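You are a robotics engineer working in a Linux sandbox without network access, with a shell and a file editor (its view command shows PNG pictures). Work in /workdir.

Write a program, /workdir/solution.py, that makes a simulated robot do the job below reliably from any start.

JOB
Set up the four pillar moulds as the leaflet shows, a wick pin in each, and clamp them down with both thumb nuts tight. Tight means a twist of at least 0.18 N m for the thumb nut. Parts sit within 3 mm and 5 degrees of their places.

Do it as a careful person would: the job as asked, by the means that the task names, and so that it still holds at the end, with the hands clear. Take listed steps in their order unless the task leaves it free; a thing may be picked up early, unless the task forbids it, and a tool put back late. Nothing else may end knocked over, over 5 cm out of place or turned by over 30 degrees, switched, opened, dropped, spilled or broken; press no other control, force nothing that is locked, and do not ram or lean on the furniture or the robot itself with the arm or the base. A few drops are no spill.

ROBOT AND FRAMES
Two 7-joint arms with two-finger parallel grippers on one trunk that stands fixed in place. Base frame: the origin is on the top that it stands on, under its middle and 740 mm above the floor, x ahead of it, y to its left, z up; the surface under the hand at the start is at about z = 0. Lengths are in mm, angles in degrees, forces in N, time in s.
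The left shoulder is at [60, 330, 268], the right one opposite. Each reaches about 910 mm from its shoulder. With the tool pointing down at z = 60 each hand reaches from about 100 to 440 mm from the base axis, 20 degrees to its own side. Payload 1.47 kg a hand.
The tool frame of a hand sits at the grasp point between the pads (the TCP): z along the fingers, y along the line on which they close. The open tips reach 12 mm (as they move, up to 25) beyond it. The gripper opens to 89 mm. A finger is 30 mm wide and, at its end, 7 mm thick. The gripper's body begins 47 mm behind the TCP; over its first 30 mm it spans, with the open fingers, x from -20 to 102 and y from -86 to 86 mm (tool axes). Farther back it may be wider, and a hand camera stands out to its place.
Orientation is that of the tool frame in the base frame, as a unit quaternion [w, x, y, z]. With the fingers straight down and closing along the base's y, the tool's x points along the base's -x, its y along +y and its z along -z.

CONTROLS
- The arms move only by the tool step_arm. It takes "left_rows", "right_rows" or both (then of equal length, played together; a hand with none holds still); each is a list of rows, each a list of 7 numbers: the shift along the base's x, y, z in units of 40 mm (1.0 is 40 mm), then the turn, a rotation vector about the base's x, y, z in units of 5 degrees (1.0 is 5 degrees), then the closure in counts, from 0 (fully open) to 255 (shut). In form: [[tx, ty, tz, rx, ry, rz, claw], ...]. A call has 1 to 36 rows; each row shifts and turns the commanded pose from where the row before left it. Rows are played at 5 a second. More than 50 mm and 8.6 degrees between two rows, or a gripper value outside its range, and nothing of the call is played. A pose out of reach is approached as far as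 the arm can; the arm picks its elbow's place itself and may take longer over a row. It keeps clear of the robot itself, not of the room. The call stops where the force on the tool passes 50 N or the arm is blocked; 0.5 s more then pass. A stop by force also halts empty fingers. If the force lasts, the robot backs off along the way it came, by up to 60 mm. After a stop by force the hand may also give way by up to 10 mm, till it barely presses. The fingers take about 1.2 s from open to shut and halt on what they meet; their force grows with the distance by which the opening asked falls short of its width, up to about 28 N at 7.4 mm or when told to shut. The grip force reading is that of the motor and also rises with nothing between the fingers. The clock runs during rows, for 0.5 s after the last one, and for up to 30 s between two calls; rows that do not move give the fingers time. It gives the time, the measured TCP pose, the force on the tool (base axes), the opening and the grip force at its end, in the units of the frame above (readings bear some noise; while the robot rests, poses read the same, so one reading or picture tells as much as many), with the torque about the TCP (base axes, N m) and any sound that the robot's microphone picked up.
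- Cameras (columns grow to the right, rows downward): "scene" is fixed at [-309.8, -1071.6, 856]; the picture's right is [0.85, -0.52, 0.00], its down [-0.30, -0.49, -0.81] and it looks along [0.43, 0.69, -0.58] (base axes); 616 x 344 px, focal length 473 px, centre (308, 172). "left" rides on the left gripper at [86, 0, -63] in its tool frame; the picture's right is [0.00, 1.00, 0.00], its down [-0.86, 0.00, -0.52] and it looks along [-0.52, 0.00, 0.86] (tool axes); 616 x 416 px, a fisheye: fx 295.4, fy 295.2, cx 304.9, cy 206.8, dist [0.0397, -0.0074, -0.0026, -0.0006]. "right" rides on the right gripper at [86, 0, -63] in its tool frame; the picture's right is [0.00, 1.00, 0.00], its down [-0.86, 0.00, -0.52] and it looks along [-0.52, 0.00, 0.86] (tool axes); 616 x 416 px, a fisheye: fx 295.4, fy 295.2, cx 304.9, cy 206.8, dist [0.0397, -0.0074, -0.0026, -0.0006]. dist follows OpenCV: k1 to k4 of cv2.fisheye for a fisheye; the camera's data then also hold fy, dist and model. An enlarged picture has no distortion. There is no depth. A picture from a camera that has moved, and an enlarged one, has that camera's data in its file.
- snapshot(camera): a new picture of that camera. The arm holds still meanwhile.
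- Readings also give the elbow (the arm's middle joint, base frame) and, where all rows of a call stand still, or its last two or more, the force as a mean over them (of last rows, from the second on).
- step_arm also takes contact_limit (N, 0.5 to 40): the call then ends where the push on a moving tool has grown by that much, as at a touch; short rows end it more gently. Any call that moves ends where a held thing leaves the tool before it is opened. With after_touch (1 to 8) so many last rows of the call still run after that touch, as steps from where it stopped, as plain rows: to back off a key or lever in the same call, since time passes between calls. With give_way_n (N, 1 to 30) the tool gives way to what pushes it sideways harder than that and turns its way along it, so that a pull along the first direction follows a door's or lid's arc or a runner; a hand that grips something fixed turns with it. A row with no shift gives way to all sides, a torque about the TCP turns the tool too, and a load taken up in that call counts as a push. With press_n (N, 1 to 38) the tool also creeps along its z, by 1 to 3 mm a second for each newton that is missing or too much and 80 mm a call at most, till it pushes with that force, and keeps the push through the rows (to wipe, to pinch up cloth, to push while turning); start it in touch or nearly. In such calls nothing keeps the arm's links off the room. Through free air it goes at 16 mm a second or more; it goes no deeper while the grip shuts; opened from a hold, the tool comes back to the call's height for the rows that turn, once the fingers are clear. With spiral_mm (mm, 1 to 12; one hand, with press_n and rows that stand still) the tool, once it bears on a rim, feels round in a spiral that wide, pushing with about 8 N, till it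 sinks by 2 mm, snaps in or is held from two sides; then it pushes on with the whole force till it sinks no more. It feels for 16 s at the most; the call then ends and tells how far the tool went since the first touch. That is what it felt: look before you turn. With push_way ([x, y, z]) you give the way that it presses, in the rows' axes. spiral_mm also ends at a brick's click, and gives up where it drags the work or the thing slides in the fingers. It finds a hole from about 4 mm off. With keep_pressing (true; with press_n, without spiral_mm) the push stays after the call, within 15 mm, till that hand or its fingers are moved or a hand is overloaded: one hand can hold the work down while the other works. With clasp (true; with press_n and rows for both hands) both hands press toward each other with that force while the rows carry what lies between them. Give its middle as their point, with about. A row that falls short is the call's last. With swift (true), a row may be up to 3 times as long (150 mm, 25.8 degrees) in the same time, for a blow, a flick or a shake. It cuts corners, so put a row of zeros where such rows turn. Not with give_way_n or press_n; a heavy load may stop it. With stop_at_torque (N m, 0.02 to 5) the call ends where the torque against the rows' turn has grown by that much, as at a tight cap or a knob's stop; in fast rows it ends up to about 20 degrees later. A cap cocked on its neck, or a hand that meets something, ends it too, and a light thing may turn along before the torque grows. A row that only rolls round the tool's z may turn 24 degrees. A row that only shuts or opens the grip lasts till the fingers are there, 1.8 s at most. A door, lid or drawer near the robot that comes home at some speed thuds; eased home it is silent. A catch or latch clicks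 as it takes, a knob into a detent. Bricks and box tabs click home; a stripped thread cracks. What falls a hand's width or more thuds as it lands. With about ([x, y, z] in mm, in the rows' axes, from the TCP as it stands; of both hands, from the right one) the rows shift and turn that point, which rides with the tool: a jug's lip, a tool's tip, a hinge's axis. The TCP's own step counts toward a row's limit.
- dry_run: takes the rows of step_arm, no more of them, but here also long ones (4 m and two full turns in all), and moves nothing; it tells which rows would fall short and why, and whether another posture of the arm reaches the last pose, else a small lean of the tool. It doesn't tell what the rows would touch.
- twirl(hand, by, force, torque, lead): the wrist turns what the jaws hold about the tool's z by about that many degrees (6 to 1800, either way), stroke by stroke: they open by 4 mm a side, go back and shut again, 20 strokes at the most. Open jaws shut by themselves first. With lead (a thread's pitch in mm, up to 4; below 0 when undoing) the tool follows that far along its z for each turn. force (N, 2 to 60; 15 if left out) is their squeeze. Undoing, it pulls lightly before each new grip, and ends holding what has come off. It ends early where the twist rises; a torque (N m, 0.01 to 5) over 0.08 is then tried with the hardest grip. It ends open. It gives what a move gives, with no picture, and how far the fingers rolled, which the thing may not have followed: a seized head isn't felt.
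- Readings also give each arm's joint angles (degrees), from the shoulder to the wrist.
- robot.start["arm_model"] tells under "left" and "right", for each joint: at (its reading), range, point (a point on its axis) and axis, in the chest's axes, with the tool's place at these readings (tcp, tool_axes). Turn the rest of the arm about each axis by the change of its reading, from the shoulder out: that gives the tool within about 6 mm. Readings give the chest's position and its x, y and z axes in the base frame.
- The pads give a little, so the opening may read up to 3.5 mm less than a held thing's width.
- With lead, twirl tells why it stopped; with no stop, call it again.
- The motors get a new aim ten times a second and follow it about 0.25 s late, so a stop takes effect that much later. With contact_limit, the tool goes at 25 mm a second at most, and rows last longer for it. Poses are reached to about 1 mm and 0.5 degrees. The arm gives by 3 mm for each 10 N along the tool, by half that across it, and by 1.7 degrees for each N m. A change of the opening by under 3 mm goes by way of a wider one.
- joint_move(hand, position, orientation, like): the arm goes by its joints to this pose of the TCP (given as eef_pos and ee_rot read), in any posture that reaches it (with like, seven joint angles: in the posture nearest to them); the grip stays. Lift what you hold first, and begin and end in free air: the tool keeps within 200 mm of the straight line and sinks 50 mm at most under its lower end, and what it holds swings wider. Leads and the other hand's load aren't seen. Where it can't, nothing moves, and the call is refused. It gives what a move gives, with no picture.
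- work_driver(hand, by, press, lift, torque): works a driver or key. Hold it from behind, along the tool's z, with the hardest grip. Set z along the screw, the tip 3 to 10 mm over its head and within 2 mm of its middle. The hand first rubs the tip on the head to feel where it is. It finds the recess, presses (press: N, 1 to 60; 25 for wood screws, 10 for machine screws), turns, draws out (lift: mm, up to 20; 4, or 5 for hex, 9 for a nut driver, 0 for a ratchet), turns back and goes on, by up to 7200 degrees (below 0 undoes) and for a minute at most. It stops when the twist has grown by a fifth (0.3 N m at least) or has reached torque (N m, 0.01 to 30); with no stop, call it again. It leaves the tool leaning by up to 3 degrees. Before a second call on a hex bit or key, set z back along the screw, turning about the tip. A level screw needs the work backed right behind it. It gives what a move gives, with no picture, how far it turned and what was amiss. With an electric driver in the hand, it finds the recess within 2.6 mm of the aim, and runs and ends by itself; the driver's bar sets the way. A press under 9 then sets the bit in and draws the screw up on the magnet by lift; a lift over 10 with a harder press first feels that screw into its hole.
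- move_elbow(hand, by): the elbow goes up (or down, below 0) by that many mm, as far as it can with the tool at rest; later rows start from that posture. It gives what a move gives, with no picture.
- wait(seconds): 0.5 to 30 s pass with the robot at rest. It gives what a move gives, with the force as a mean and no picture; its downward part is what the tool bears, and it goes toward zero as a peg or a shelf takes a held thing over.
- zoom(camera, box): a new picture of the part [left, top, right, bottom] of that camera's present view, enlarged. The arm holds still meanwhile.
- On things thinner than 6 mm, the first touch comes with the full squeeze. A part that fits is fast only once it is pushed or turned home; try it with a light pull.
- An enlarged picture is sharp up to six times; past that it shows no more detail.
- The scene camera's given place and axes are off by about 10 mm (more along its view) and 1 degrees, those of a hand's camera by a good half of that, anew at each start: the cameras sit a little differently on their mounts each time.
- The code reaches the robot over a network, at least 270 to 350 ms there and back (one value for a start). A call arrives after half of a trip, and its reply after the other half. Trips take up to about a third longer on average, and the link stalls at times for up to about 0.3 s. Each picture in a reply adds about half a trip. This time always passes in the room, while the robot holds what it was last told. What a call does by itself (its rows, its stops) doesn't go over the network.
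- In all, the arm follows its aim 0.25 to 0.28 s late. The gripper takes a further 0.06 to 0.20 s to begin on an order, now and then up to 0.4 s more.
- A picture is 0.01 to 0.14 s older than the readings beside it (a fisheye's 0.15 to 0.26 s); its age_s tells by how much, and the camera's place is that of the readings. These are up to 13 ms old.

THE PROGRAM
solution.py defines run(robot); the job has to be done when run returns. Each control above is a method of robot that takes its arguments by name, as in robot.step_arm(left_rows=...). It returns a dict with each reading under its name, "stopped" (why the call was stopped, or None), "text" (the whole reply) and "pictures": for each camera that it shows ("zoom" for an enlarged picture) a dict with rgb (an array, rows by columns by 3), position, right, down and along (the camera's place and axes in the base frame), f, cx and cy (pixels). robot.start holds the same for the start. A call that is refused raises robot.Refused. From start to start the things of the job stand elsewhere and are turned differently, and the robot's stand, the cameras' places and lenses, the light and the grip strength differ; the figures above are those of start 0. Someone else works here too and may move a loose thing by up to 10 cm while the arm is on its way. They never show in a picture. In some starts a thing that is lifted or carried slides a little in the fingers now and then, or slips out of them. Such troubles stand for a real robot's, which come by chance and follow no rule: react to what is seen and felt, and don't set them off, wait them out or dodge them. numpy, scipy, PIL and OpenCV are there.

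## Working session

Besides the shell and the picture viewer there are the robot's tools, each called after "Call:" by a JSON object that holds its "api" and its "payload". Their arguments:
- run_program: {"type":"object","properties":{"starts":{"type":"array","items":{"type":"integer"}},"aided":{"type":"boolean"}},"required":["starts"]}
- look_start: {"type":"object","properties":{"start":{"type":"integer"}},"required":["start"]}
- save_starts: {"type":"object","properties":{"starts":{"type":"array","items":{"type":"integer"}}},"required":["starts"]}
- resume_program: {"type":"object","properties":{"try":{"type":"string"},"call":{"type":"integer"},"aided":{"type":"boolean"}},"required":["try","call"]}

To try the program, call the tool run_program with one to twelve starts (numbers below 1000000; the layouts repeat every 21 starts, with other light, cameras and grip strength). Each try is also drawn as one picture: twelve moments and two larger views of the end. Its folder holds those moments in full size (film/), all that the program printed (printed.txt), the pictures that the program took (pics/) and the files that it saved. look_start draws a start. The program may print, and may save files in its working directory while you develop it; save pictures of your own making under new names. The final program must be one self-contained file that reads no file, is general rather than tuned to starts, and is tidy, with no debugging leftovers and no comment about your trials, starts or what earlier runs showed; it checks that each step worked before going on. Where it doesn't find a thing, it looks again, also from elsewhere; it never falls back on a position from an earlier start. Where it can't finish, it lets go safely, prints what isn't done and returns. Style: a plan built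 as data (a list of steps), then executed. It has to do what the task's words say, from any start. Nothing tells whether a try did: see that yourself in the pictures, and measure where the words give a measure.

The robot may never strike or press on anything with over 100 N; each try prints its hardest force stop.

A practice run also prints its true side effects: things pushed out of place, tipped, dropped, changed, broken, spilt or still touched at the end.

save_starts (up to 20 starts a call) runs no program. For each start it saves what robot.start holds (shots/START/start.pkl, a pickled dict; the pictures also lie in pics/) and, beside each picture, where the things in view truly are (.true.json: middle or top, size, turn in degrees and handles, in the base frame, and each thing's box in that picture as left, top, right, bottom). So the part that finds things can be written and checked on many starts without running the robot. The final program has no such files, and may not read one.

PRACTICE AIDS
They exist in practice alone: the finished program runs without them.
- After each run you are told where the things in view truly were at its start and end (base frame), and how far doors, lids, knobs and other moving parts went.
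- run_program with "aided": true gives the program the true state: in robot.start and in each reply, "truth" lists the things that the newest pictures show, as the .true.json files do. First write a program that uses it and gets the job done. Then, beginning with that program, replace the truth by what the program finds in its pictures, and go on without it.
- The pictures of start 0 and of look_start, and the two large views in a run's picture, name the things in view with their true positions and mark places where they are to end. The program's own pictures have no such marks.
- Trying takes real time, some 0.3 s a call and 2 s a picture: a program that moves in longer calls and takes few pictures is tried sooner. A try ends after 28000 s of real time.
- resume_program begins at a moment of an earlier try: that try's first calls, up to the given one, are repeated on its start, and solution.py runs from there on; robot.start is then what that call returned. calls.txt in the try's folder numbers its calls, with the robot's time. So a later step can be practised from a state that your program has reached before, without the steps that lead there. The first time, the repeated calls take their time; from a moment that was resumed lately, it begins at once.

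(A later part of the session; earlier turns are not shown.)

```bash
cd /workdir; ls; ls src dev; wc -l src/*.py; cat dev/build.sh
```

```text
__pycache__
data
dev
pics
runs
shots
solution.py
src
start0
dev:
build.sh
cal.py
dbg.py
fs.py
kin0.py
kin1.py
lib.py
mini.py
ov.py
resume.py
tile.py
truth.py
v0.py
x1.py
x2.py
x3.py

src:
a_geometry.py
b_kit.py
c_hand.py
d_vision.py
e_arm.py
f_survey.py
g_scene.py
h_hands.py
i_survey.py
j_job.py
k_plan.py
  134 src/a_geometry.py
  198 src/b_kit.py
   41 src/c_hand.py
  233 src/d_vision.py
  200 src/e_arm.py
  216 src/f_survey.py
  175 src/g_scene.py
  214 src/h_hands.py
   77 src/i_survey.py
  261 src/j_job.py
   55 src/k_plan.py
 1804 total
#!/bin/bash
# usage: build.sh [extra.py]  -> solution.py = src/*.py (+ extra)
cd /workdir; cat src/*.py $@ > solution.py; python3 -m py_compile solution.py && wc -l solution.py
```

```bash
cd /workdir; cat src/a_geometry.py src/b_kit.py src/c_hand.py
```

```text
"""Set up the pillar mould kit: feet, wick pins, tubes, caps, clamp bar and thumb nuts.

The hand cameras survey the table and calibrate themselves on the coloured parts.
The leaflet's steps are then laid out as a plan and carried out one by one; each
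part is found again just before it is gripped, measured in the hand, set in by
touch and checked in a picture.  Lengths are in mm and angles in degrees.
"""
from dataclasses import dataclass, field
from functools import lru_cache

import cv2
import numpy as np
from scipy import ndimage
from scipy.optimize import least_squares
from scipy.spatial import ConvexHull
from scipy.spatial.transform import Rotation

# ------------------------------------------------------------------ geometry

UP = np.array([0.0, 0.0, 1.0])
POINTING_DOWN = np.diag([-1.0, 1.0, -1.0])


def turn(vector):
    """Rotation matrix of a rotation vector in degrees."""
    return cv2.Rodrigues(np.radians(np.asarray(vector, float)))[0]


def turn_y(angle):
    c, s = np.cos(np.radians(angle)), np.sin(np.radians(angle))
    return np.array([[c, 0, s], [0, 1, 0], [-s, 0, c]])


def turn_z(angle):
    c, s = np.cos(np.radians(angle)), np.sin(np.radians(angle))
    return np.array([[c, -s, 0], [s, c, 0], [0, 0, 1]])


def turn_between(start, end):
    """Rotation vector (degrees, base axes) that takes one orientation to another."""
    return Rotation.from_matrix(end @ start.T).as_rotvec(degrees=True)


def heading(vector):
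    return float(np.degrees(np.arctan2(vector[1], vector[0])))


def wrap(angle):
    return (angle + 180) % 360 - 180


def unit(vector):
    return vector / np.maximum(np.linalg.norm(vector, axis=-1, keepdims=True), 1e-9)


def apart(a, b):
    """Distance between two points as seen from above."""
    return float(np.hypot(a[0] - b[0], a[1] - b[1]))


@dataclass
class Pose:
    """A frame: its origin and its axes (as columns)."""
    at: np.ndarray
    axes: np.ndarray = field(default_factory=lambda: np.eye(3))

    def __post_init__(self):
        self.at = np.array(self.at, float)

    def __matmul__(self, other):
        return Pose(self.apply(other.at), self.axes @ other.axes)

    def apply(self, points):
        return np.asarray(points, float) @ self.axes.T + self.at

    def inverse(self):
        return Pose(-self.at @ self.axes, self.axes.T)

    def shifted(self, by):
        return Pose(self.at + by, self.axes)

    def nudged(self, change):
        """Shifted by change[:3] and turned about its origin by change[3:]."""
        return Pose(self.at + change[:3], turn(change[3:]) @ self.axes)

    @property
    def yaw(self):
        return heading(self.axes[:, 0])

    @property
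    def lean(self):
        """Angle of its z from the vertical."""
        return float(np.degrees(np.arccos(np.clip(self.axes[2, 2], -1, 1))))


def outside(*gaps):
    """Distance from a box, given the signed distances from its faces; below zero inside."""
    gaps = np.stack(np.broadcast_arrays(*gaps))
    return np.linalg.norm(np.maximum(gaps, 0), axis=0) + np.minimum(gaps.max(axis=0), 0)


@dataclass
class Block:
    """A solid from the table up to `top`, on a rectangle that is rounded out by `radius`."""
    at: np.ndarray
    radius: float
    top: float
    half: tuple = (0, 0)
    yaw: float = 0.0

    def beside(self, points):
        local = np.abs((points[..., :2] - self.at[:2]) @ turn_z(self.yaw)[:2, :2]) - self.half
        return outside(local[..., 0], local[..., 1]) - self.radius

    def distance(self, points):
        return outside(self.beside(points), points[..., 2] - self.top)

    def is_under(self, point):
        """Whether it is a round thing in the same stack as a point."""
        return apart(self.at, point) < 5 and max(self.half) < 10


def surface(hulls, spacing):
    """Points all over the convex hulls of these sets of corners."""
    points = []
    for corners in hulls:
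        for a, b, c in corners[ConvexHull(corners).simplices]:
            count = int(np.linalg.norm([a - b, b - c, c - a], axis=1).max() / spacing * 1.5) + 1
            u, v = np.triu_indices(count + 1)
            points.append(a + np.outer(u / count, b - a) + np.outer(1 - v / count, c - a))
    points = np.concatenate(points)
    return points[np.unique(np.rint(points / spacing), axis=0, return_index=True)[1]]


# ------------------------------------------------------------------- the kit

COLOURS = ("red", "yellow", "green", "blue")
RINGS = ("foot", "cap")
RING_RADIUS = dict(zip(COLOURS, (29.0, 26.0, 23.0, 20.0)))
TUBE_RADIUS = dict(zip(COLOURS, (24.0, 21.0, 18.0, 15.0)))
RECESS_AT = dict(zip(COLOURS, (-100.0, -26.0, 42.0, 104.0)))   # along the plate
HEIGHT = {"foot": 20.0, "pin": 100.0, "tube": 90.0, "cap": 14.0, "bar": 14.0, "nut": 18.0, "plate": 16.0}
PLATE_HALF = (165.0, 45.0)
BAR_HALF = (162.0, 8.0)
STUD_AT, STUD_RADIUS, STUD_TOP = 150.0, 3.0, 140.0
RECESS_PLAY = 0.9
PIN_RADIUS, DISC_RADIUS, DISC_HEIGHT = 2.45, 11.0, 4.0
TUBE_WALL = 2.7
HOLE_RADIUS = 4.0
NUT_RADIUS, BOSS_HEIGHT = 14.5, 6.0
LEAFLET_HALF, LEAFLET_LENGTH, LEAFLET_LEAN = 210.0, 297.0, 28.3
SEAT_Z = {"foot": 10.0, "pin": 15.0, "tube": 20.0, "cap": 102.0, "bar": 116.0, "nut": 130.0}     # underside, in place
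ENTRY_Z = {"foot": 16.0, "pin": 20.0, "tube": 30.0, "cap": 111.0, "bar": 140.0, "nut": 140.0}   # where it begins to fit
GRIP_Z = {"foot": 8.0, "pin": 55.0, "tube": 62.0, "cap": 2.5, "bar": 2.5, "nut": 5.0}            # finger tips, on the part


OUTLINE, CREASE, DETAIL = range(3)     # an edge counts in the outline only, wherever it shows, or only from close by


class Shape:
    """The edges of a part in its own frame, whose origin is the middle of its underside.

    An edge is a row of points, each with its tangent and the normals of the two
    faces that meet there.  `channel` and `sign` tell how the outline stands out.
    """

    def __init__(self, channel="grey", sign=0):
        self.channel, self.sign = channel, sign
        self.samples = np.zeros((0, 4, 3))
        self.roles = np.zeros(0, int)
        self.walls = []

    def add(self, points, tangents, face_a, face_b, role):
        rows = np.stack(np.broadcast_arrays(points, tangents, face_a, face_b), axis=1)
        self.samples = np.concatenate([self.samples, rows])
        self.roles = np.concatenate([self.roles, np.full(len(rows), role)])
        return self

    def circle(self, radius, z, role=OUTLINE, face=1, x=0.0, count=64):
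        angle = (np.arange(count) + 0.5) * 2 * np.pi / count
        out = np.column_stack([np.cos(angle), np.sin(angle), np.zeros(count)])
        return self.add(out * radius + [x, 0, z], np.cross(UP, out), face * UP, out, role)

    def hole(self, radius, z, role=CREASE, face=1, x=0.0, count=48):
        self.circle(radius, z, role, face, x, count).samples[-count:, 3] = face * UP
        return self

    def wall(self, radius, low, high, count=10, taper=0.0):
        heights = np.linspace(low, high, count + 2)[1:-1]
        self.walls.append((radius - taper * (heights - low), heights, taper))
        return self

    def cylinder(self, radius, low, high):
        return self.circle(radius, high, DETAIL).circle(radius, low, face=-1).wall(radius, low, high, 3)

    def box(self, half_x, half_y, height, spacing, role):
        half, eye = np.array([half_x, half_y, height / 2]), np.eye(3)
        for along in range(3):
            a, b = (along + 1) % 3, (along + 2) % 3
            count = max(4, int(2 * half[along] / spacing))
            row = np.outer(np.linspace(-1, 1, count + 2)[1:-1] * half[along], eye[along]) + UP * height / 2
            for face_a in (eye[a], -eye[a]):
                for face_b in (eye[b], -eye[b]):
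                    self.add(row + (face_a + face_b) * half, eye[along], face_a, face_b, role)
        return self

    def seen_from(self, eye, close):
        """Points, tangents, outward directions and contrast signs of the edges that show."""
        points, tangents, face_a, face_b = self.samples.transpose(1, 0, 2)
        front_a, front_b = (np.sum((eye - points) * face, axis=1) > 0 for face in (face_a, face_b))
        outline = front_a != front_b
        shown = outline | front_a & ((self.roles == CREASE) | (self.roles == DETAIL) & close)
        rows = [(points[shown], tangents[shown], (face_a + face_b)[shown], self.sign * outline[shown])]
        distance = np.hypot(*eye[:2])
        for radii, heights, taper in self.walls:
            cosine = (radii[0] - taper * (eye[2] - heights[0])) / max(distance, 1e-6)
            for side in (-1, 1) if abs(cosine) < 0.77 else ():
                angle = np.arctan2(eye[1], eye[0]) + side * np.arccos(cosine)
                out = np.tile([np.cos(angle), np.sin(angle), 0], (len(heights), 1))
                rows.append((out * radii[:, None] + np.outer(heights, UP), UP - taper * out,
                             out, np.full(len(heights), self.sign)))
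        return [np.concatenate(column) for column in zip(*rows)]


def shape_of(kind, colour=None):
    height = HEIGHT[kind]
    if kind in RINGS:
        radius = RING_RADIUS[colour]
        shape = Shape(colour, 1).cylinder(radius - 0.15, 1.3 if kind == "foot" else 0.3, height - 0.3)
        if kind == "foot":
            return shape.hole(radius - 3.15, height, DETAIL)
        return shape.hole(radius - 7.05, height, DETAIL).hole(7.5, height, DETAIL, count=20).hole(3.15, height, DETAIL, count=20)
    if kind == "tube":
        radius = TUBE_RADIUS[colour]
        return (Shape().circle(radius - 0.3, height, CREASE, count=48).hole(radius - TUBE_WALL, height, count=64)
                .circle(radius, 0, face=-1, count=48).wall(radius, 0, height, count=14))
    if kind == "pin":
        return (Shape().circle(DISC_RADIUS - 0.3, DISC_HEIGHT - 0.2, DETAIL, count=40)
                .circle(DISC_RADIUS - 0.1, 0.5, face=-1, count=40).wall(PIN_RADIUS, DISC_HEIGHT, height - 6, count=18)
                .wall(PIN_RADIUS, height - 5, height, count=10, taper=0.36).circle(0.7, height, count=24))
    if kind == "nut":
        return Shape("light", -1).cylinder(NUT_RADIUS, BOSS_HEIGHT, height - 0.5).hole(3.3, height, DETAIL, count=48)
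    if kind == "bar":
        shape = Shape().box(*BAR_HALF, height, 8, DETAIL)
        for x in (-STUD_AT, STUD_AT):
            shape.hole(HOLE_RADIUS, height, x=x, count=16).hole(HOLE_RADIUS, 0, x=x, count=16, face=-1)
        return shape
    shape = Shape("light", -1).box(*PLATE_HALF, height, 6, OUTLINE)
    for colour in COLOURS:
        shape.hole(RING_RADIUS[colour] + RECESS_PLAY, height, x=RECESS_AT[colour])
    return shape


def leaflet_shape():
    up, front, side = turn_y(LEAFLET_LEAN) @ UP, turn_y(LEAFLET_LEAN) @ [-1, 0, 0], np.array([0.0, 1, 0])
    shape, share = Shape(), np.linspace(0, 1, 30)[:, None]
    for end in (-1, 1):
        shape.add(end * LEAFLET_HALF * side + share * LEAFLET_LENGTH * up, up, front, end * side, CREASE)
        shape.add((2 * share - 1) * LEAFLET_HALF * side + (end > 0) * LEAFLET_LENGTH * up, side, front, end * up, CREASE)
    return shape


LEAFLET_SHAPE = leaflet_shape()
STUD_SHAPE = Shape().hole(2.0, 0, count=24).circle(STUD_RADIUS, -1.5, count=24).wall(STUD_RADIUS, -24, -2)


@dataclass(eq=False)
class Part:
    kind: str
    colour: str = None       # for a tube: the colour of the foot that it fits
    pose: Pose = None

    def __post_init__(self):
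        self.shape = shape_of(self.kind, self.colour)

    def __str__(self):
        return f"{self.colour} {self.kind}" if self.colour else self.kind

    @property
    def height(self):
        return HEIGHT[self.kind]

    @property
    def radius(self):
        if self.kind in RINGS:
            return RING_RADIUS[self.colour]
        if self.kind == "tube":
            return TUBE_RADIUS[self.colour]
        return {"pin": PIN_RADIUS, "nut": NUT_RADIUS, "bar": BAR_HALF[1], "plate": PLATE_HALF[1]}[self.kind]

    @property
    def width(self):
        """The width at which the fingers hold it."""
        return self.height if self.kind == "bar" and not self.upright else 2 * self.radius

    @property
    def upright(self):
        return self.pose.lean < 20

    @property
    def top(self):
        return max(self.pose.apply(hull)[:, 2].max() for hull in self.hulls())

    def blocks(self):
        """The room that it takes up."""
        at, yaw = self.pose.at, self.pose.yaw
        if self.kind == "plate":
            return [Block(at, 0, self.height, PLATE_HALF, yaw)] \
                + [Block(self.pose.apply([x, 0, 0]), STUD_RADIUS, STUD_TOP) for x in (-STUD_AT, STUD_AT)]
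        top = self.top
        if self.kind == "bar":
            return [Block(self.pose.apply(UP * self.height / 2), 0, top, BAR_HALF, yaw)]
        tip = self.pose.apply(UP * self.height)
        body = Block((at + tip) / 2, self.radius, top, (apart(at, tip) / 2, 0), heading(tip - at))
        return [body, Block(at, DISC_RADIUS, at[2] + (DISC_HEIGHT if self.upright else DISC_RADIUS))] if self.kind == "pin" else [body]

    def overlaps(self, pose):
        """Whether something else at this pose would stand where this part does."""
        return min(block.beside(pose.at) for block in self.blocks()) < 6

    def hulls(self):
        """Corner points of its convex pieces, in its own frame."""
        rim = self.shape.samples[:, 0]
        if self.kind == "plate":
            stud = STUD_SHAPE.samples[:, 0] * [1, 1, 0]
            return [rim] + [np.concatenate([stud + [x, 0, z] for z in (0, STUD_TOP)]) for x in (-STUD_AT, STUD_AT)]
        if self.kind == "pin":
            disc = rim[rim[:, 2] < 10]
            return [disc, np.concatenate([disc * [0.25, 0.25, 0] + UP * z for z in (0, self.height)])]
        return [rim]


# ---------------------------------------------------------- the hand's shape

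CAMERA_ON_TOOL = Pose([86, 0, -63], np.array([[0, -0.8561, -0.5168], [1, 0, 0], [0, -0.5168, 0.8561]]))
FULL_OPENING = 89.0


def tip_reach(opening):
    """How far the finger tips stand beyond the TCP."""
    return float(np.sqrt(55.0 ** 2 - (opening / 2 - 9.7) ** 2) - 29.9)


def finger_hulls(opening):
    """Corner points of the convex pieces of both fingers, in the tool frame."""
    gap, tip = opening / 2, tip_reach(opening)
    knuckle = (np.interp(opening, [0, 47, 89], [52, 72, 86]), np.interp(opening, [0, 47, 89], [-36, -46, -63]))
    pad = [(15, gap, tip), (15, gap + 7.5, tip), (15, gap, tip - 33), (15, gap + 13, tip - 33)]
    links = [(15, gap + 1, tip - 33), (15, gap + 15, tip - 33), (15, min(gap + 2, 30), -46), (9, *knuckle),
             (9, knuckle[0] - 4, knuckle[1] + 8), (9, 50, knuckle[1] - 22)]
    return [np.array([(sx * x, sy * y, z) for x, y, z in piece for sx in (-1, 1)])
            for piece in (pad, links) for sy in (-1, 1)]


def slab(*levels):
    """Corner points of a convex piece, given as (z, x from, x to, half width in y) at some levels."""
    return np.array([(x, sy * y, z) for z, x0, x1, y in levels for x in (x0, x1) for sy in (-1, 1)], float)


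PALM_HULL = slab((-45, -21, 21, 51), (-100, -24, 24, 51), (-145, -24, 24, 43))
BODY_HULLS = [PALM_HULL,
              slab((-45, -22, 22, 25), (-100, -32, 32, 20), (-145, -37, 37, 18)),
              slab((-76, -57, -30, 15), (-113, -57, -30, 15)),                      # connector box
              slab((-59, 88, 94, 15), (-72, 70, 103, 15), (-93, 80, 100, 15)),      # camera
              slab((-80, 74, 80, 6), (-108, 30, 50, 6), (-120, 30, 34, 6)),         # its stalk
              slab((-145, -38, 38, 50), (-270, -45, 45, 50))]                       # wrist


@lru_cache
def hand_points(opening, spacing):
    return surface(finger_hulls(opening) + BODY_HULLS, spacing)
```

```bash
cd /workdir; cat src/d_vision.py src/e_arm.py
```

```text
# ------------------------------------------------- pictures and edge fitting

CHANNELS = {"red": (0.45, -0.55, -0.55), "yellow": (0.15, 0.15, -1.0), "green": (-0.9, 0.5, -0.25),
            "blue": (-0.75, -0.35, 0.45), "light": (0.33, 0.34, 0.33)}
SHIFT_X, SHIFT_Y, SHIFT_Z, TURN_X, TURN_Y, TURN_Z = np.eye(6)


class Mount:
    """What is learnt about a hand's camera: how it sits (shift and turn), and its arm's offset."""

    def __init__(self):
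        self.error = np.zeros(9)


class View:
    """A picture of a hand camera, with its place and the pixels that the fingers hide."""

    def __init__(self, picture, mount, opening=FULL_OPENING):
        self.mount = mount
        self.rgb = picture["rgb"]
        axes = np.column_stack([picture[name] for name in ("right", "down", "along")])
        self.given = Pose(picture["position"], Rotation.from_matrix(axes).as_matrix())
        self.focal = np.array([picture["f"], picture.get("fy", picture["f"])])
        self.centre = np.array([picture["cx"], picture["cy"]])
        self.distortion = picture.get("dist") if picture.get("model") == "fisheye" else None
        self.opening = opening
        self.open_pixels = self.mask_hand()

    @property
    def eye(self):
        error = self.mount.error
        return (self.given @ Pose(error[:3], turn(error[3:6]))).shifted(error[6:])

    @property
    def tool(self):
        return (self.given @ CAMERA_ON_TOOL.inverse()).shifted(self.mount.error[6:])

    def project(self, points):
        eye = self.eye
        local = (points - eye.at) @ eye.axes
        if self.distortion is None:
            return self.centre + self.focal * local[..., :2] / np.maximum(local[..., 2:], 1e-3)
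        radius = np.hypot(local[..., :1], local[..., 1:2]) + 1e-9
        angle = np.arctan2(radius, local[..., 2:])
        bent = angle * np.polyval([*self.distortion[::-1], 1], np.minimum(angle, 1.3) ** 2)
        return self.centre + self.focal * local[..., :2] * bent / radius

    def frame_mask(self):
        rows, columns = self.rgb.shape[:2]
        mask = np.zeros((rows, columns), np.uint8)
        mask[3:-3, 3:-3] = 1
        if self.distortion is not None:
            v, u = np.mgrid[:rows, :columns]
            mask[np.hypot(u - self.centre[0], v - self.centre[1]) > 1.07 * self.focal[0]] = 0
        return mask

    def mask_hand(self):
        return self.blank(self.frame_mask(), finger_hulls(self.opening) + [PALM_HULL], self.tool)

    def blank(self, mask, hulls, pose, margin=1.2):
        for hull in hulls:
            grown = hull + margin * np.sign(hull - hull.mean(axis=0))
            pixels = np.clip(self.project(pose.apply(grown)), -5000, 5000).astype(np.int32)
            cv2.fillConvexPoly(mask, cv2.convexHull(pixels), 0)
        return mask

    def sample(self, image, pixels, smooth=True):
        flat = np.clip(pixels, -9, 2000).astype(np.float32).reshape(len(pixels), -1, 2)
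        values = cv2.remap(image, flat, None, cv2.INTER_LINEAR if smooth else cv2.INTER_NEAREST)
        return values.reshape(pixels.shape[:-1] + image.shape[2:])

    def shows(self, pixels):
        return self.sample(self.open_pixels, pixels, smooth=False) > 0


def hidden_by(blocks, eye, points):
    """Which points lie behind one of the blocks."""
    hidden = np.zeros(len(points), bool)
    ray = eye - points
    for block in blocks:
        below_top = (block.top - points[:, 2]) / np.maximum(ray[:, 2], 1e-3)
        nearest = np.sum((block.at - points)[:, :2] * ray[:, :2], axis=1) / (np.sum(ray[:, :2] ** 2, axis=1) + 1e-9)
        for share in (np.minimum(nearest, below_top), below_top):
            hidden |= (below_top > 0.005) & (block.beside(points + np.clip(share, 0.005, 1)[:, None] * ray) < 0)
    return hidden


class Scan:
    """The edge strength along short lines across a shape's edges, as one view shows them."""

    def __init__(self, view, shape, pose, reach, blocks=()):
        self.view, eye = view, view.eye
        points, tangents, outward, signs = shape.seen_from(
            pose.inverse().apply(eye.at), np.linalg.norm(eye.at - pose.at) < 0.45 * view.focal[0])
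        world = pose.apply(points)
        pixels = view.project(world)
        keep = view.shows(pixels) & ~hidden_by(blocks, eye.at, world) if len(points) else np.zeros(0, bool)
        self.count = int(keep.sum())
        self.share = self.count / max(len(points), 1)
        if self.count < 8:
            self.count = 0
            return
        self.points, world, self.pixels, signs = points[keep], world[keep], pixels[keep], signs[keep]
        along = unit(view.project(world + 0.1 * tangents[keep] @ pose.axes.T) - self.pixels)
        across = along[:, ::-1] * [1, -1]
        out = view.project(world + 0.1 * outward[keep] @ pose.axes.T) - self.pixels
        self.across = across * np.where(np.sum(across * out, axis=1) < 0, -1, 1)[:, None]
        self.scale = float(np.median(np.linalg.norm(world - eye.at, axis=1)) / view.focal[0])    # mm a pixel
        steps = int(2 * reach / self.scale) + 8
        self.offsets = np.arange(-steps, steps + 1) * 0.5
        lines = self.pixels[:, None] + self.offsets[:, None] * self.across[:, None]
        width = np.clip(0.5 / self.scale, 0.7, 2.5)
        rgb = np.mean([view.sample(view.rgb, lines + side * width * along[:, None]) for side in (-1, 0, 1)], axis=0)
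        blur = np.clip(0.35 / self.scale, 1.3, 3.0)
        slope = ndimage.gaussian_filter1d(rgb, blur, axis=1, order=1, mode="nearest") * blur
        if shape.channel == "grey":
            strength = np.sqrt(np.mean(slope ** 2, axis=2))
        else:
            slope = slope @ CHANNELS[shape.channel]
            strength = np.where(signs[:, None] == 0, np.abs(slope), np.maximum(-signs[:, None] * slope, 0))
        self.strength = strength / (0.012 * (rgb.mean(axis=(1, 2))[:, None] + 40)) * view.shows(lines)

    def misfit(self, pose, found):
        """Distances (mm) from the shape's edges at this pose to the found ones."""
        moved = self.view.project(pose.apply(self.points)) - self.pixels
        return (np.sum(moved * self.across, axis=1) - found) * self.scale

    def gradient(self, pose, freedoms):
        return np.column_stack([self.misfit(pose.nudged(0.1 * freedom), 0) / 0.1 for freedom in freedoms])

    def votes(self, shifts, coarseness):
        """Summed support for each row of edge shifts (mm)."""
        support = self.strength / (self.strength + 2.5)
        support = ndimage.maximum_filter1d(support, 1 + 2 * int(coarseness / self.scale), axis=1)
        column = np.rint(2 * shifts / self.scale).astype(int) + len(self.offsets) // 2
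        return support[np.arange(self.count), np.clip(column, 0, len(self.offsets) - 1)].sum(axis=1)

    def peaks(self, spread):
        """Offset (pixels) and weight of the clearest edge near each point."""
        middle = self.strength[:, 1:-1]
        is_peak = (middle >= self.strength[:, :-2]) & (middle > self.strength[:, 2:])
        nearness = np.exp(-0.5 * (self.offsets[1:-1] / max(spread / self.scale, 1.2)) ** 2)
        best = np.argmax(is_peak * np.sqrt(middle) * nearness, axis=1) + 1
        left, top, right = (self.strength[np.arange(self.count), best + k] for k in (-1, 0, 1))
        found = self.offsets[best] + 0.25 * np.clip((right - left) / np.maximum(2 * top - left - right, 1e-6), -1, 1)
        return found, np.clip(top - 0.7, 0, 1) * is_peak[np.arange(self.count), best - 1]


@dataclass
class Fit:
    pose: Pose
    quality: float = 0.0     # share of the edges in view that were found where they belong
    points: int = 0
    scans: tuple = ()


def fit(shape, pose, views, freedoms, spans, blocks=(), guesses=1):
    """Move a shape till its edges lie on those in the views.

    `freedoms` are the ways in which it may move (rows for Pose.nudged) and `spans` how far it
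    is searched along each; a span of 0 leaves that freedom to the final, local adjustment.
    With several `guesses`, that many rough matches and the given pose are followed up.
    """
    freedoms, spans = np.array(freedoms, float), np.array(spans, float)
    size = np.abs(shape.samples[:, 0]).max()
    lever = np.linalg.norm(freedoms[:, :3], axis=1) + np.radians(np.linalg.norm(freedoms[:, 3:], axis=1)) * size

    def scans_at(reach):
        return [scan for scan in (Scan(view, shape, pose, reach, blocks) for view in views) if scan.count]

    if (spans * lever).max() > 0.6:
        scans = scans_at(np.linalg.norm(spans * lever))
        if not scans:
            return Fit(pose)
        cells = 8 if np.count_nonzero(spans) < 4 else 4
        grid = np.stack(np.meshgrid(*[np.linspace(-span, span, 2 * cells + 1 if span else 1) for span in spans]), -1)
        grid = grid.reshape(-1, len(spans))
        coarseness = (spans * lever).max() / cells
        votes = sum(scan.votes(grid @ scan.gradient(pose, freedoms).T, coarseness) for scan in scans)
        votes = votes - 1e-3 * np.abs(grid).sum(axis=1)
        fits = [fit(shape, pose, views, freedoms, spans * 0, blocks)] if guesses > 1 else []
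        for _ in range(guesses):
            best = grid[np.argmax(votes)]
            votes[np.all(np.abs(grid - best) <= 0.3 * spans, axis=1)] = 0
            fits.append(fit(shape, pose.nudged(best @ freedoms), views, freedoms, spans * 0.25, blocks))
        return max(fits, key=lambda found: found.quality - 0.01 * np.linalg.norm(found.pose.at - pose.at))
    for spread in (0.7, 0.5, 0.35, 0.25):
        scans = scans_at(1.5)
        if not scans:
            return Fit(pose)
        found = [scan.peaks(spread) for scan in scans]
        gradient = np.vstack([scan.gradient(pose, freedoms) for scan in scans])
        gap = np.concatenate([offset * scan.scale for scan, (offset, _) in zip(scans, found)])
        blur = np.concatenate([np.full(scan.count, max(spread, 0.6 * scan.scale)) for scan in scans])
        clarity = np.concatenate([weight for _, weight in found])
        change = np.zeros(len(freedoms))
        for _ in range(4):
            weight = clarity / (blur ** 2 + (gap - gradient @ change) ** 2) ** 2 * blur ** 2
            change = np.linalg.solve(gradient.T * weight @ gradient + 0.3 * np.diag(lever ** 2), gradient.T * weight @ gap)
        pose = pose.nudged(change @ freedoms)
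    close = np.abs(gap - gradient @ change) < np.maximum(0.5, 1.7 * blur)
    return Fit(pose, float(np.mean(clarity * close)), len(gap), scans)


def calibrate(mounts, sightings):
    """Adjust the camera mounts and the places of upright parts together.

    `sightings` pairs each part with the scans in which it was found.
    """
    rows = [(index, scan, *scan.peaks(max(0.5, 1.2 * scan.scale)))
            for index, (_, scans) in enumerate(sightings) for scan in scans]
    prior = np.tile([4, 4, 8, 0.6, 0.6, 0.6, 0.5, 0.5, 0.5], len(mounts))
    starts = [part.pose for part, _ in sightings]

    def unpack(values):
        for mount, error in zip(mounts, values[:len(prior)].reshape(-1, 9)):
            mount.error = error.copy()
        return [start.shifted([*shift, 0]) for start, shift in zip(starts, values[len(prior):].reshape(-1, 2))]

    def misfit(values):
        poses = unpack(values)
        gaps = [scan.misfit(poses[index], found) * clarity / (0.25 + 0.4 * scan.scale)
                for index, scan, found, clarity in rows]
        gaps = np.concatenate(gaps)
        return np.concatenate([0.3 * np.sign(gaps) * np.sqrt(np.log1p(gaps ** 2)), values[:len(prior)] / prior,
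                               values[len(prior):] / 20])

    first = np.concatenate([mount.error for mount in mounts] + [np.zeros(2 * len(sightings))])
    solution = least_squares(lambda step: misfit(first + step - 1), np.ones(len(first)), diff_step=1e-3, max_nfev=8)
    for (part, _), pose in zip(sightings, unpack(first + solution.x - 1)):
        part.pose = pose


# ------------------------------------------------------------------ the arms

SIDES = ("left", "right")
SHOULDER = {"left": np.array([60.0, 330, 268]), "right": np.array([60.0, -330, 268])}
JOINT_SIGNS = {"left": np.array([-1, 1, -1, 1, -1, 1, -1]), "right": np.ones(7)}
JOINT_RANGES = np.array([[-175, 175], [-116, 118], [-175, 175], [-3, 181], [-175, 175], [-95, 178], [-175, 175]])
ROBOT_BLOCKS = [Block(np.zeros(3), 52, 48), Block(np.array([5.0, 0, 0]), 12, 125, (38, 18)),     # mast and columns
                *(Block(at, radius, top) for at in SHOULDER.values() for radius, top in ((64, 16), (48, 330)))]
UPPER_ARM, FOREARM, WRIST = np.array([52.5, 0, 293]), np.array([-77.5, 0, 342.5]), np.array([-76, 0, 246.8])
CLAW_STEP = 0.349        # mm of opening for each count of closure


class Trouble(Exception):
    """A step did not go as it should have."""


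class Stuck(Exception):
    """The job cannot go on."""


def tool_pose(at, yaw, tilt=0.0):
    """The tool pointing down; at yaw 0 its camera is on the robot's side, and a tilt lifts the camera."""
    return Pose(at, turn_z(yaw) @ turn_y(tilt) @ POINTING_DOWN)


def posture(side, pose):
    """The easiest elbow-up joint angles for a tool pose and their strain, or None."""
    def about(axis, angles):
        return Rotation.from_rotvec(np.outer(angles, np.eye(3)[axis])).as_matrix()

    def dot(a, b):
        return np.sum(a * b, axis=1, keepdims=True)

    def frame(first, second):
        return np.stack([first, second, np.cross(first, second)], axis=2)

    roll = np.radians(np.tile(np.arange(-168, 169, 3.0), 2))
    branch = np.repeat([1, -1], len(roll) // 2)[:, None]
    hand = pose.axes @ np.diag([-1, -1, 1]) @ about(2, -roll)
    wrist = pose.at - hand @ WRIST - SHOULDER[side]
    bend = (dot(wrist, wrist)[:, 0] - UPPER_ARM @ UPPER_ARM - FOREARM @ FOREARM) \
        / (2 * np.linalg.norm(UPPER_ARM) * np.linalg.norm(FOREARM))
    elbow = np.arccos(np.clip(bend, -1, 1)) + np.arctan2(*UPPER_ARM[::2]) - np.arctan2(*FOREARM[::2])
    forearm = about(1, elbow)
    line, own_line = unit(wrist), unit(UPPER_ARM + forearm @ FOREARM)
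    own_side = forearm[:, :, 2] - dot(forearm[:, :, 2], own_line) * own_line
    pitch_axis = hand[:, :, 1] - dot(hand[:, :, 1], line) * line
    swing = -dot(forearm[:, :, 2], own_line) * dot(hand[:, :, 1], line) \
        / np.sqrt(dot(own_side, own_side) * dot(pitch_axis, pitch_axis) + 1e-12)
    sideways = np.clip(swing, -1, 1) * unit(pitch_axis) \
        + branch * np.sqrt(np.clip(1 - swing ** 2, 0, 1)) * np.cross(line, unit(pitch_axis))
    upper = frame(line, sideways) @ frame(own_line, unit(own_side)).transpose(0, 2, 1)
    rest = (upper @ forearm).transpose(0, 2, 1) @ hand
    way = np.where(upper[:, 2, 0] > 0, -1, 1)
    joints = np.degrees(np.column_stack([
        np.arctan2(way * upper[:, 1, 2], way * upper[:, 0, 2]), way * np.arccos(np.clip(upper[:, 2, 2], -1, 1)),
        np.arctan2(way * upper[:, 2, 1], -way * upper[:, 2, 0]), elbow,
        np.arctan2(-rest[:, 0, 1], rest[:, 1, 1]), np.arctan2(-rest[:, 2, 0], rest[:, 2, 2]), roll]))
    usable = (np.abs(bend) < 0.995) & (np.abs(swing[:, 0]) <= 1) & ((upper @ UPPER_ARM)[:, 2] > 60) \
        & np.all((joints > JOINT_RANGES[:, 0] + 2) & (joints < JOINT_RANGES[:, 1] - 2), axis=1)
    if not usable.any():
        return None
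    size = np.abs(joints[usable])
    strain = size[:, 2] + size[:, 4] + 3 * np.maximum(size[:, 3] - 170, 0) + 2 * np.maximum(45 - size[:, 3], 0) \
        + np.maximum(size[:, 6] - 150, 0)
    return joints[usable][np.argmin(strain)] * JOINT_SIGNS[side], float(strain.min())


class Link:
    """The way to the robot; it keeps the newest readings."""

    def __init__(self, robot):
        self.robot, self.readings = robot, robot.start

    def call(self, control, **arguments):
        reply = getattr(self.robot, control)(**arguments)
        if "left_eef_pos" in reply:
            self.readings = reply
        return reply


class Arm:
    """One arm with its gripper and camera.  Poses are in the frame that the cameras agree on."""

    def __init__(self, link, side):
        self.link, self.side = link, side
        self.mount = Mount()
        self.claw = 0.0
        self.biases = []
        self.lens = link.readings["pictures"][side]
        self.view_of(self.lens)

    def reading(self, name):
        return np.array(self.link.readings[f"{self.side}_{name}"], float)

    @property
    def bias(self):
        return np.mean(self.biases, axis=0) + self.mount.error[6:]

    @property
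    def pose(self):
        axes = Rotation.from_quat(np.roll(self.reading("ee_rot"), -1)).as_matrix()
        return Pose(self.reading("eef_pos") + self.bias, axes)

    @property
    def opening(self):
        return float(self.reading("grip_width"))

    def view_of(self, picture):
        view = View(picture, self.mount, self.opening)
        self.biases.append(view.tool.at - self.mount.error[6:] - self.reading("eef_pos"))
        return view

    def snapshot(self):
        return self.view_of(self.link.call("snapshot", camera=self.side)["pictures"][self.side])

    def zoom(self, points):
        """An enlarged picture that takes in these points."""
        camera = (self.pose @ CAMERA_ON_TOOL).shifted(-self.mount.error[6:])
        whole = View({**self.lens, "position": camera.at, **dict(zip(("right", "down", "along"), camera.axes.T))},
                     self.mount)
        limit = np.array(whole.rgb.shape[1::-1])
        pixels = np.clip(whole.project(points), 0, limit)
        half = np.clip(np.ptp(pixels, axis=0).max() / 2 + 6, 50, limit[1] / 2)
        middle = np.clip((pixels.min(axis=0) + pixels.max(axis=0)) / 2, half, limit - half)
        box = [int(value) for value in (*(middle - half), *(middle + half))]
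        return self.view_of(self.link.call("zoom", camera=self.side, box=box)["pictures"]["zoom"])

    def rows_along(self, poses, stride=42.0, swing=8.0):
        """Rows for step_arm that lead from the present pose through these poses."""
        poses = [self.pose, *poses]
        moves = np.array([[*(b.at - a.at), *turn_between(a.axes, b.axes)] for a, b in zip(poses, poses[1:])])
        lengths = np.maximum(np.linalg.norm(moves[:, :3], axis=1) / stride, np.linalg.norm(moves[:, 3:], axis=1) / swing)
        rows = []
        for move, count in zip(moves, np.maximum(np.ceil(lengths), 1).astype(int)):
            rows += [[*(move[:3] / count / 40), *(move[3:] / count / 5), self.claw]] * count
        return [[float(value) for value in row] for row in rows]

    def play(self, rows, **options):
        """Play rows; tells why they were stopped, if they were."""
        for first in range(0, len(rows), 36):
            reply = self.link.call("step_arm", **{f"{self.side}_rows": rows[first:first + 36]}, **options)
            if reply["stopped"]:
                log("stopped", reply["stopped"], reply.get("sound"), quiet="contact_limit" in options)
                return reply["stopped"]
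        return None

    def still(self, count=1, **options):
        return self.play([[0, 0, 0, 0, 0, 0, self.claw]] * count, **options)

    def move(self, *poses, stride=42.0, swing=8.0):
        """Go through free air."""
        stopped = self.play(self.rows_along(poses, stride, swing))
        if stopped or np.linalg.norm(self.pose.at - poses[-1].at) > 8:
            raise Trouble(f"the {self.side} arm did not get through ({stopped})")

    def feel(self, pose, limit, stride=4.0):
        """Go toward a pose till the tool meets something; tells whether it did."""
        return self.play(self.rows_along([pose], stride, 2.0), contact_limit=limit) is not None

    def settle(self, pose, within=0.35):
        """Take out what the last move fell short by."""
        for gain in (1.0, 0.7, 0.7):
            now = self.pose
            change = np.concatenate([pose.at - now.at, turn_between(now.axes, pose.axes)])
            if np.linalg.norm(change * [1, 1, 0.4, 1.2, 1.2, 1.2]) < within:
                return
            self.move(now.nudged(gain * change))

    def reaches(self, poses):
        """Whether the arm could go through these poses."""
        rows = self.rows_along(poses, 1000.0, 90.0)
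        reply = self.link.call("dry_run", **{f"{self.side}_rows": rows})
        log("dry", len(rows), reply["text"][:300], quiet="fall short" not in reply["text"])
        return "fall short" not in reply["text"]

    def jump(self, pose):
        """Go by the joints into the easiest posture for a pose in free air; tells whether it could."""
        best = posture(self.side, pose)
        if best is None:
            return False
        try:
            reply = self.link.call("joint_move", hand=self.side, position=(pose.at - self.bias).tolist(),
                                   orientation=np.roll(Rotation.from_matrix(pose.axes).as_quat(), 1).tolist(),
                                   like=best[0].tolist())
        except self.link.robot.Refused:
            return False
        if reply["stopped"]:
            raise Trouble(f"the {self.side} arm did not get through ({reply['stopped']})")
        return True

    def aim_fingers(self, opening):
        """The opening that the next rows ask for."""
        self.claw = float(np.clip((FULL_OPENING - opening) / CLAW_STEP, 0, 255))

    def set_fingers(self, opening):
        self.aim_fingers(opening)
        self.still()
```

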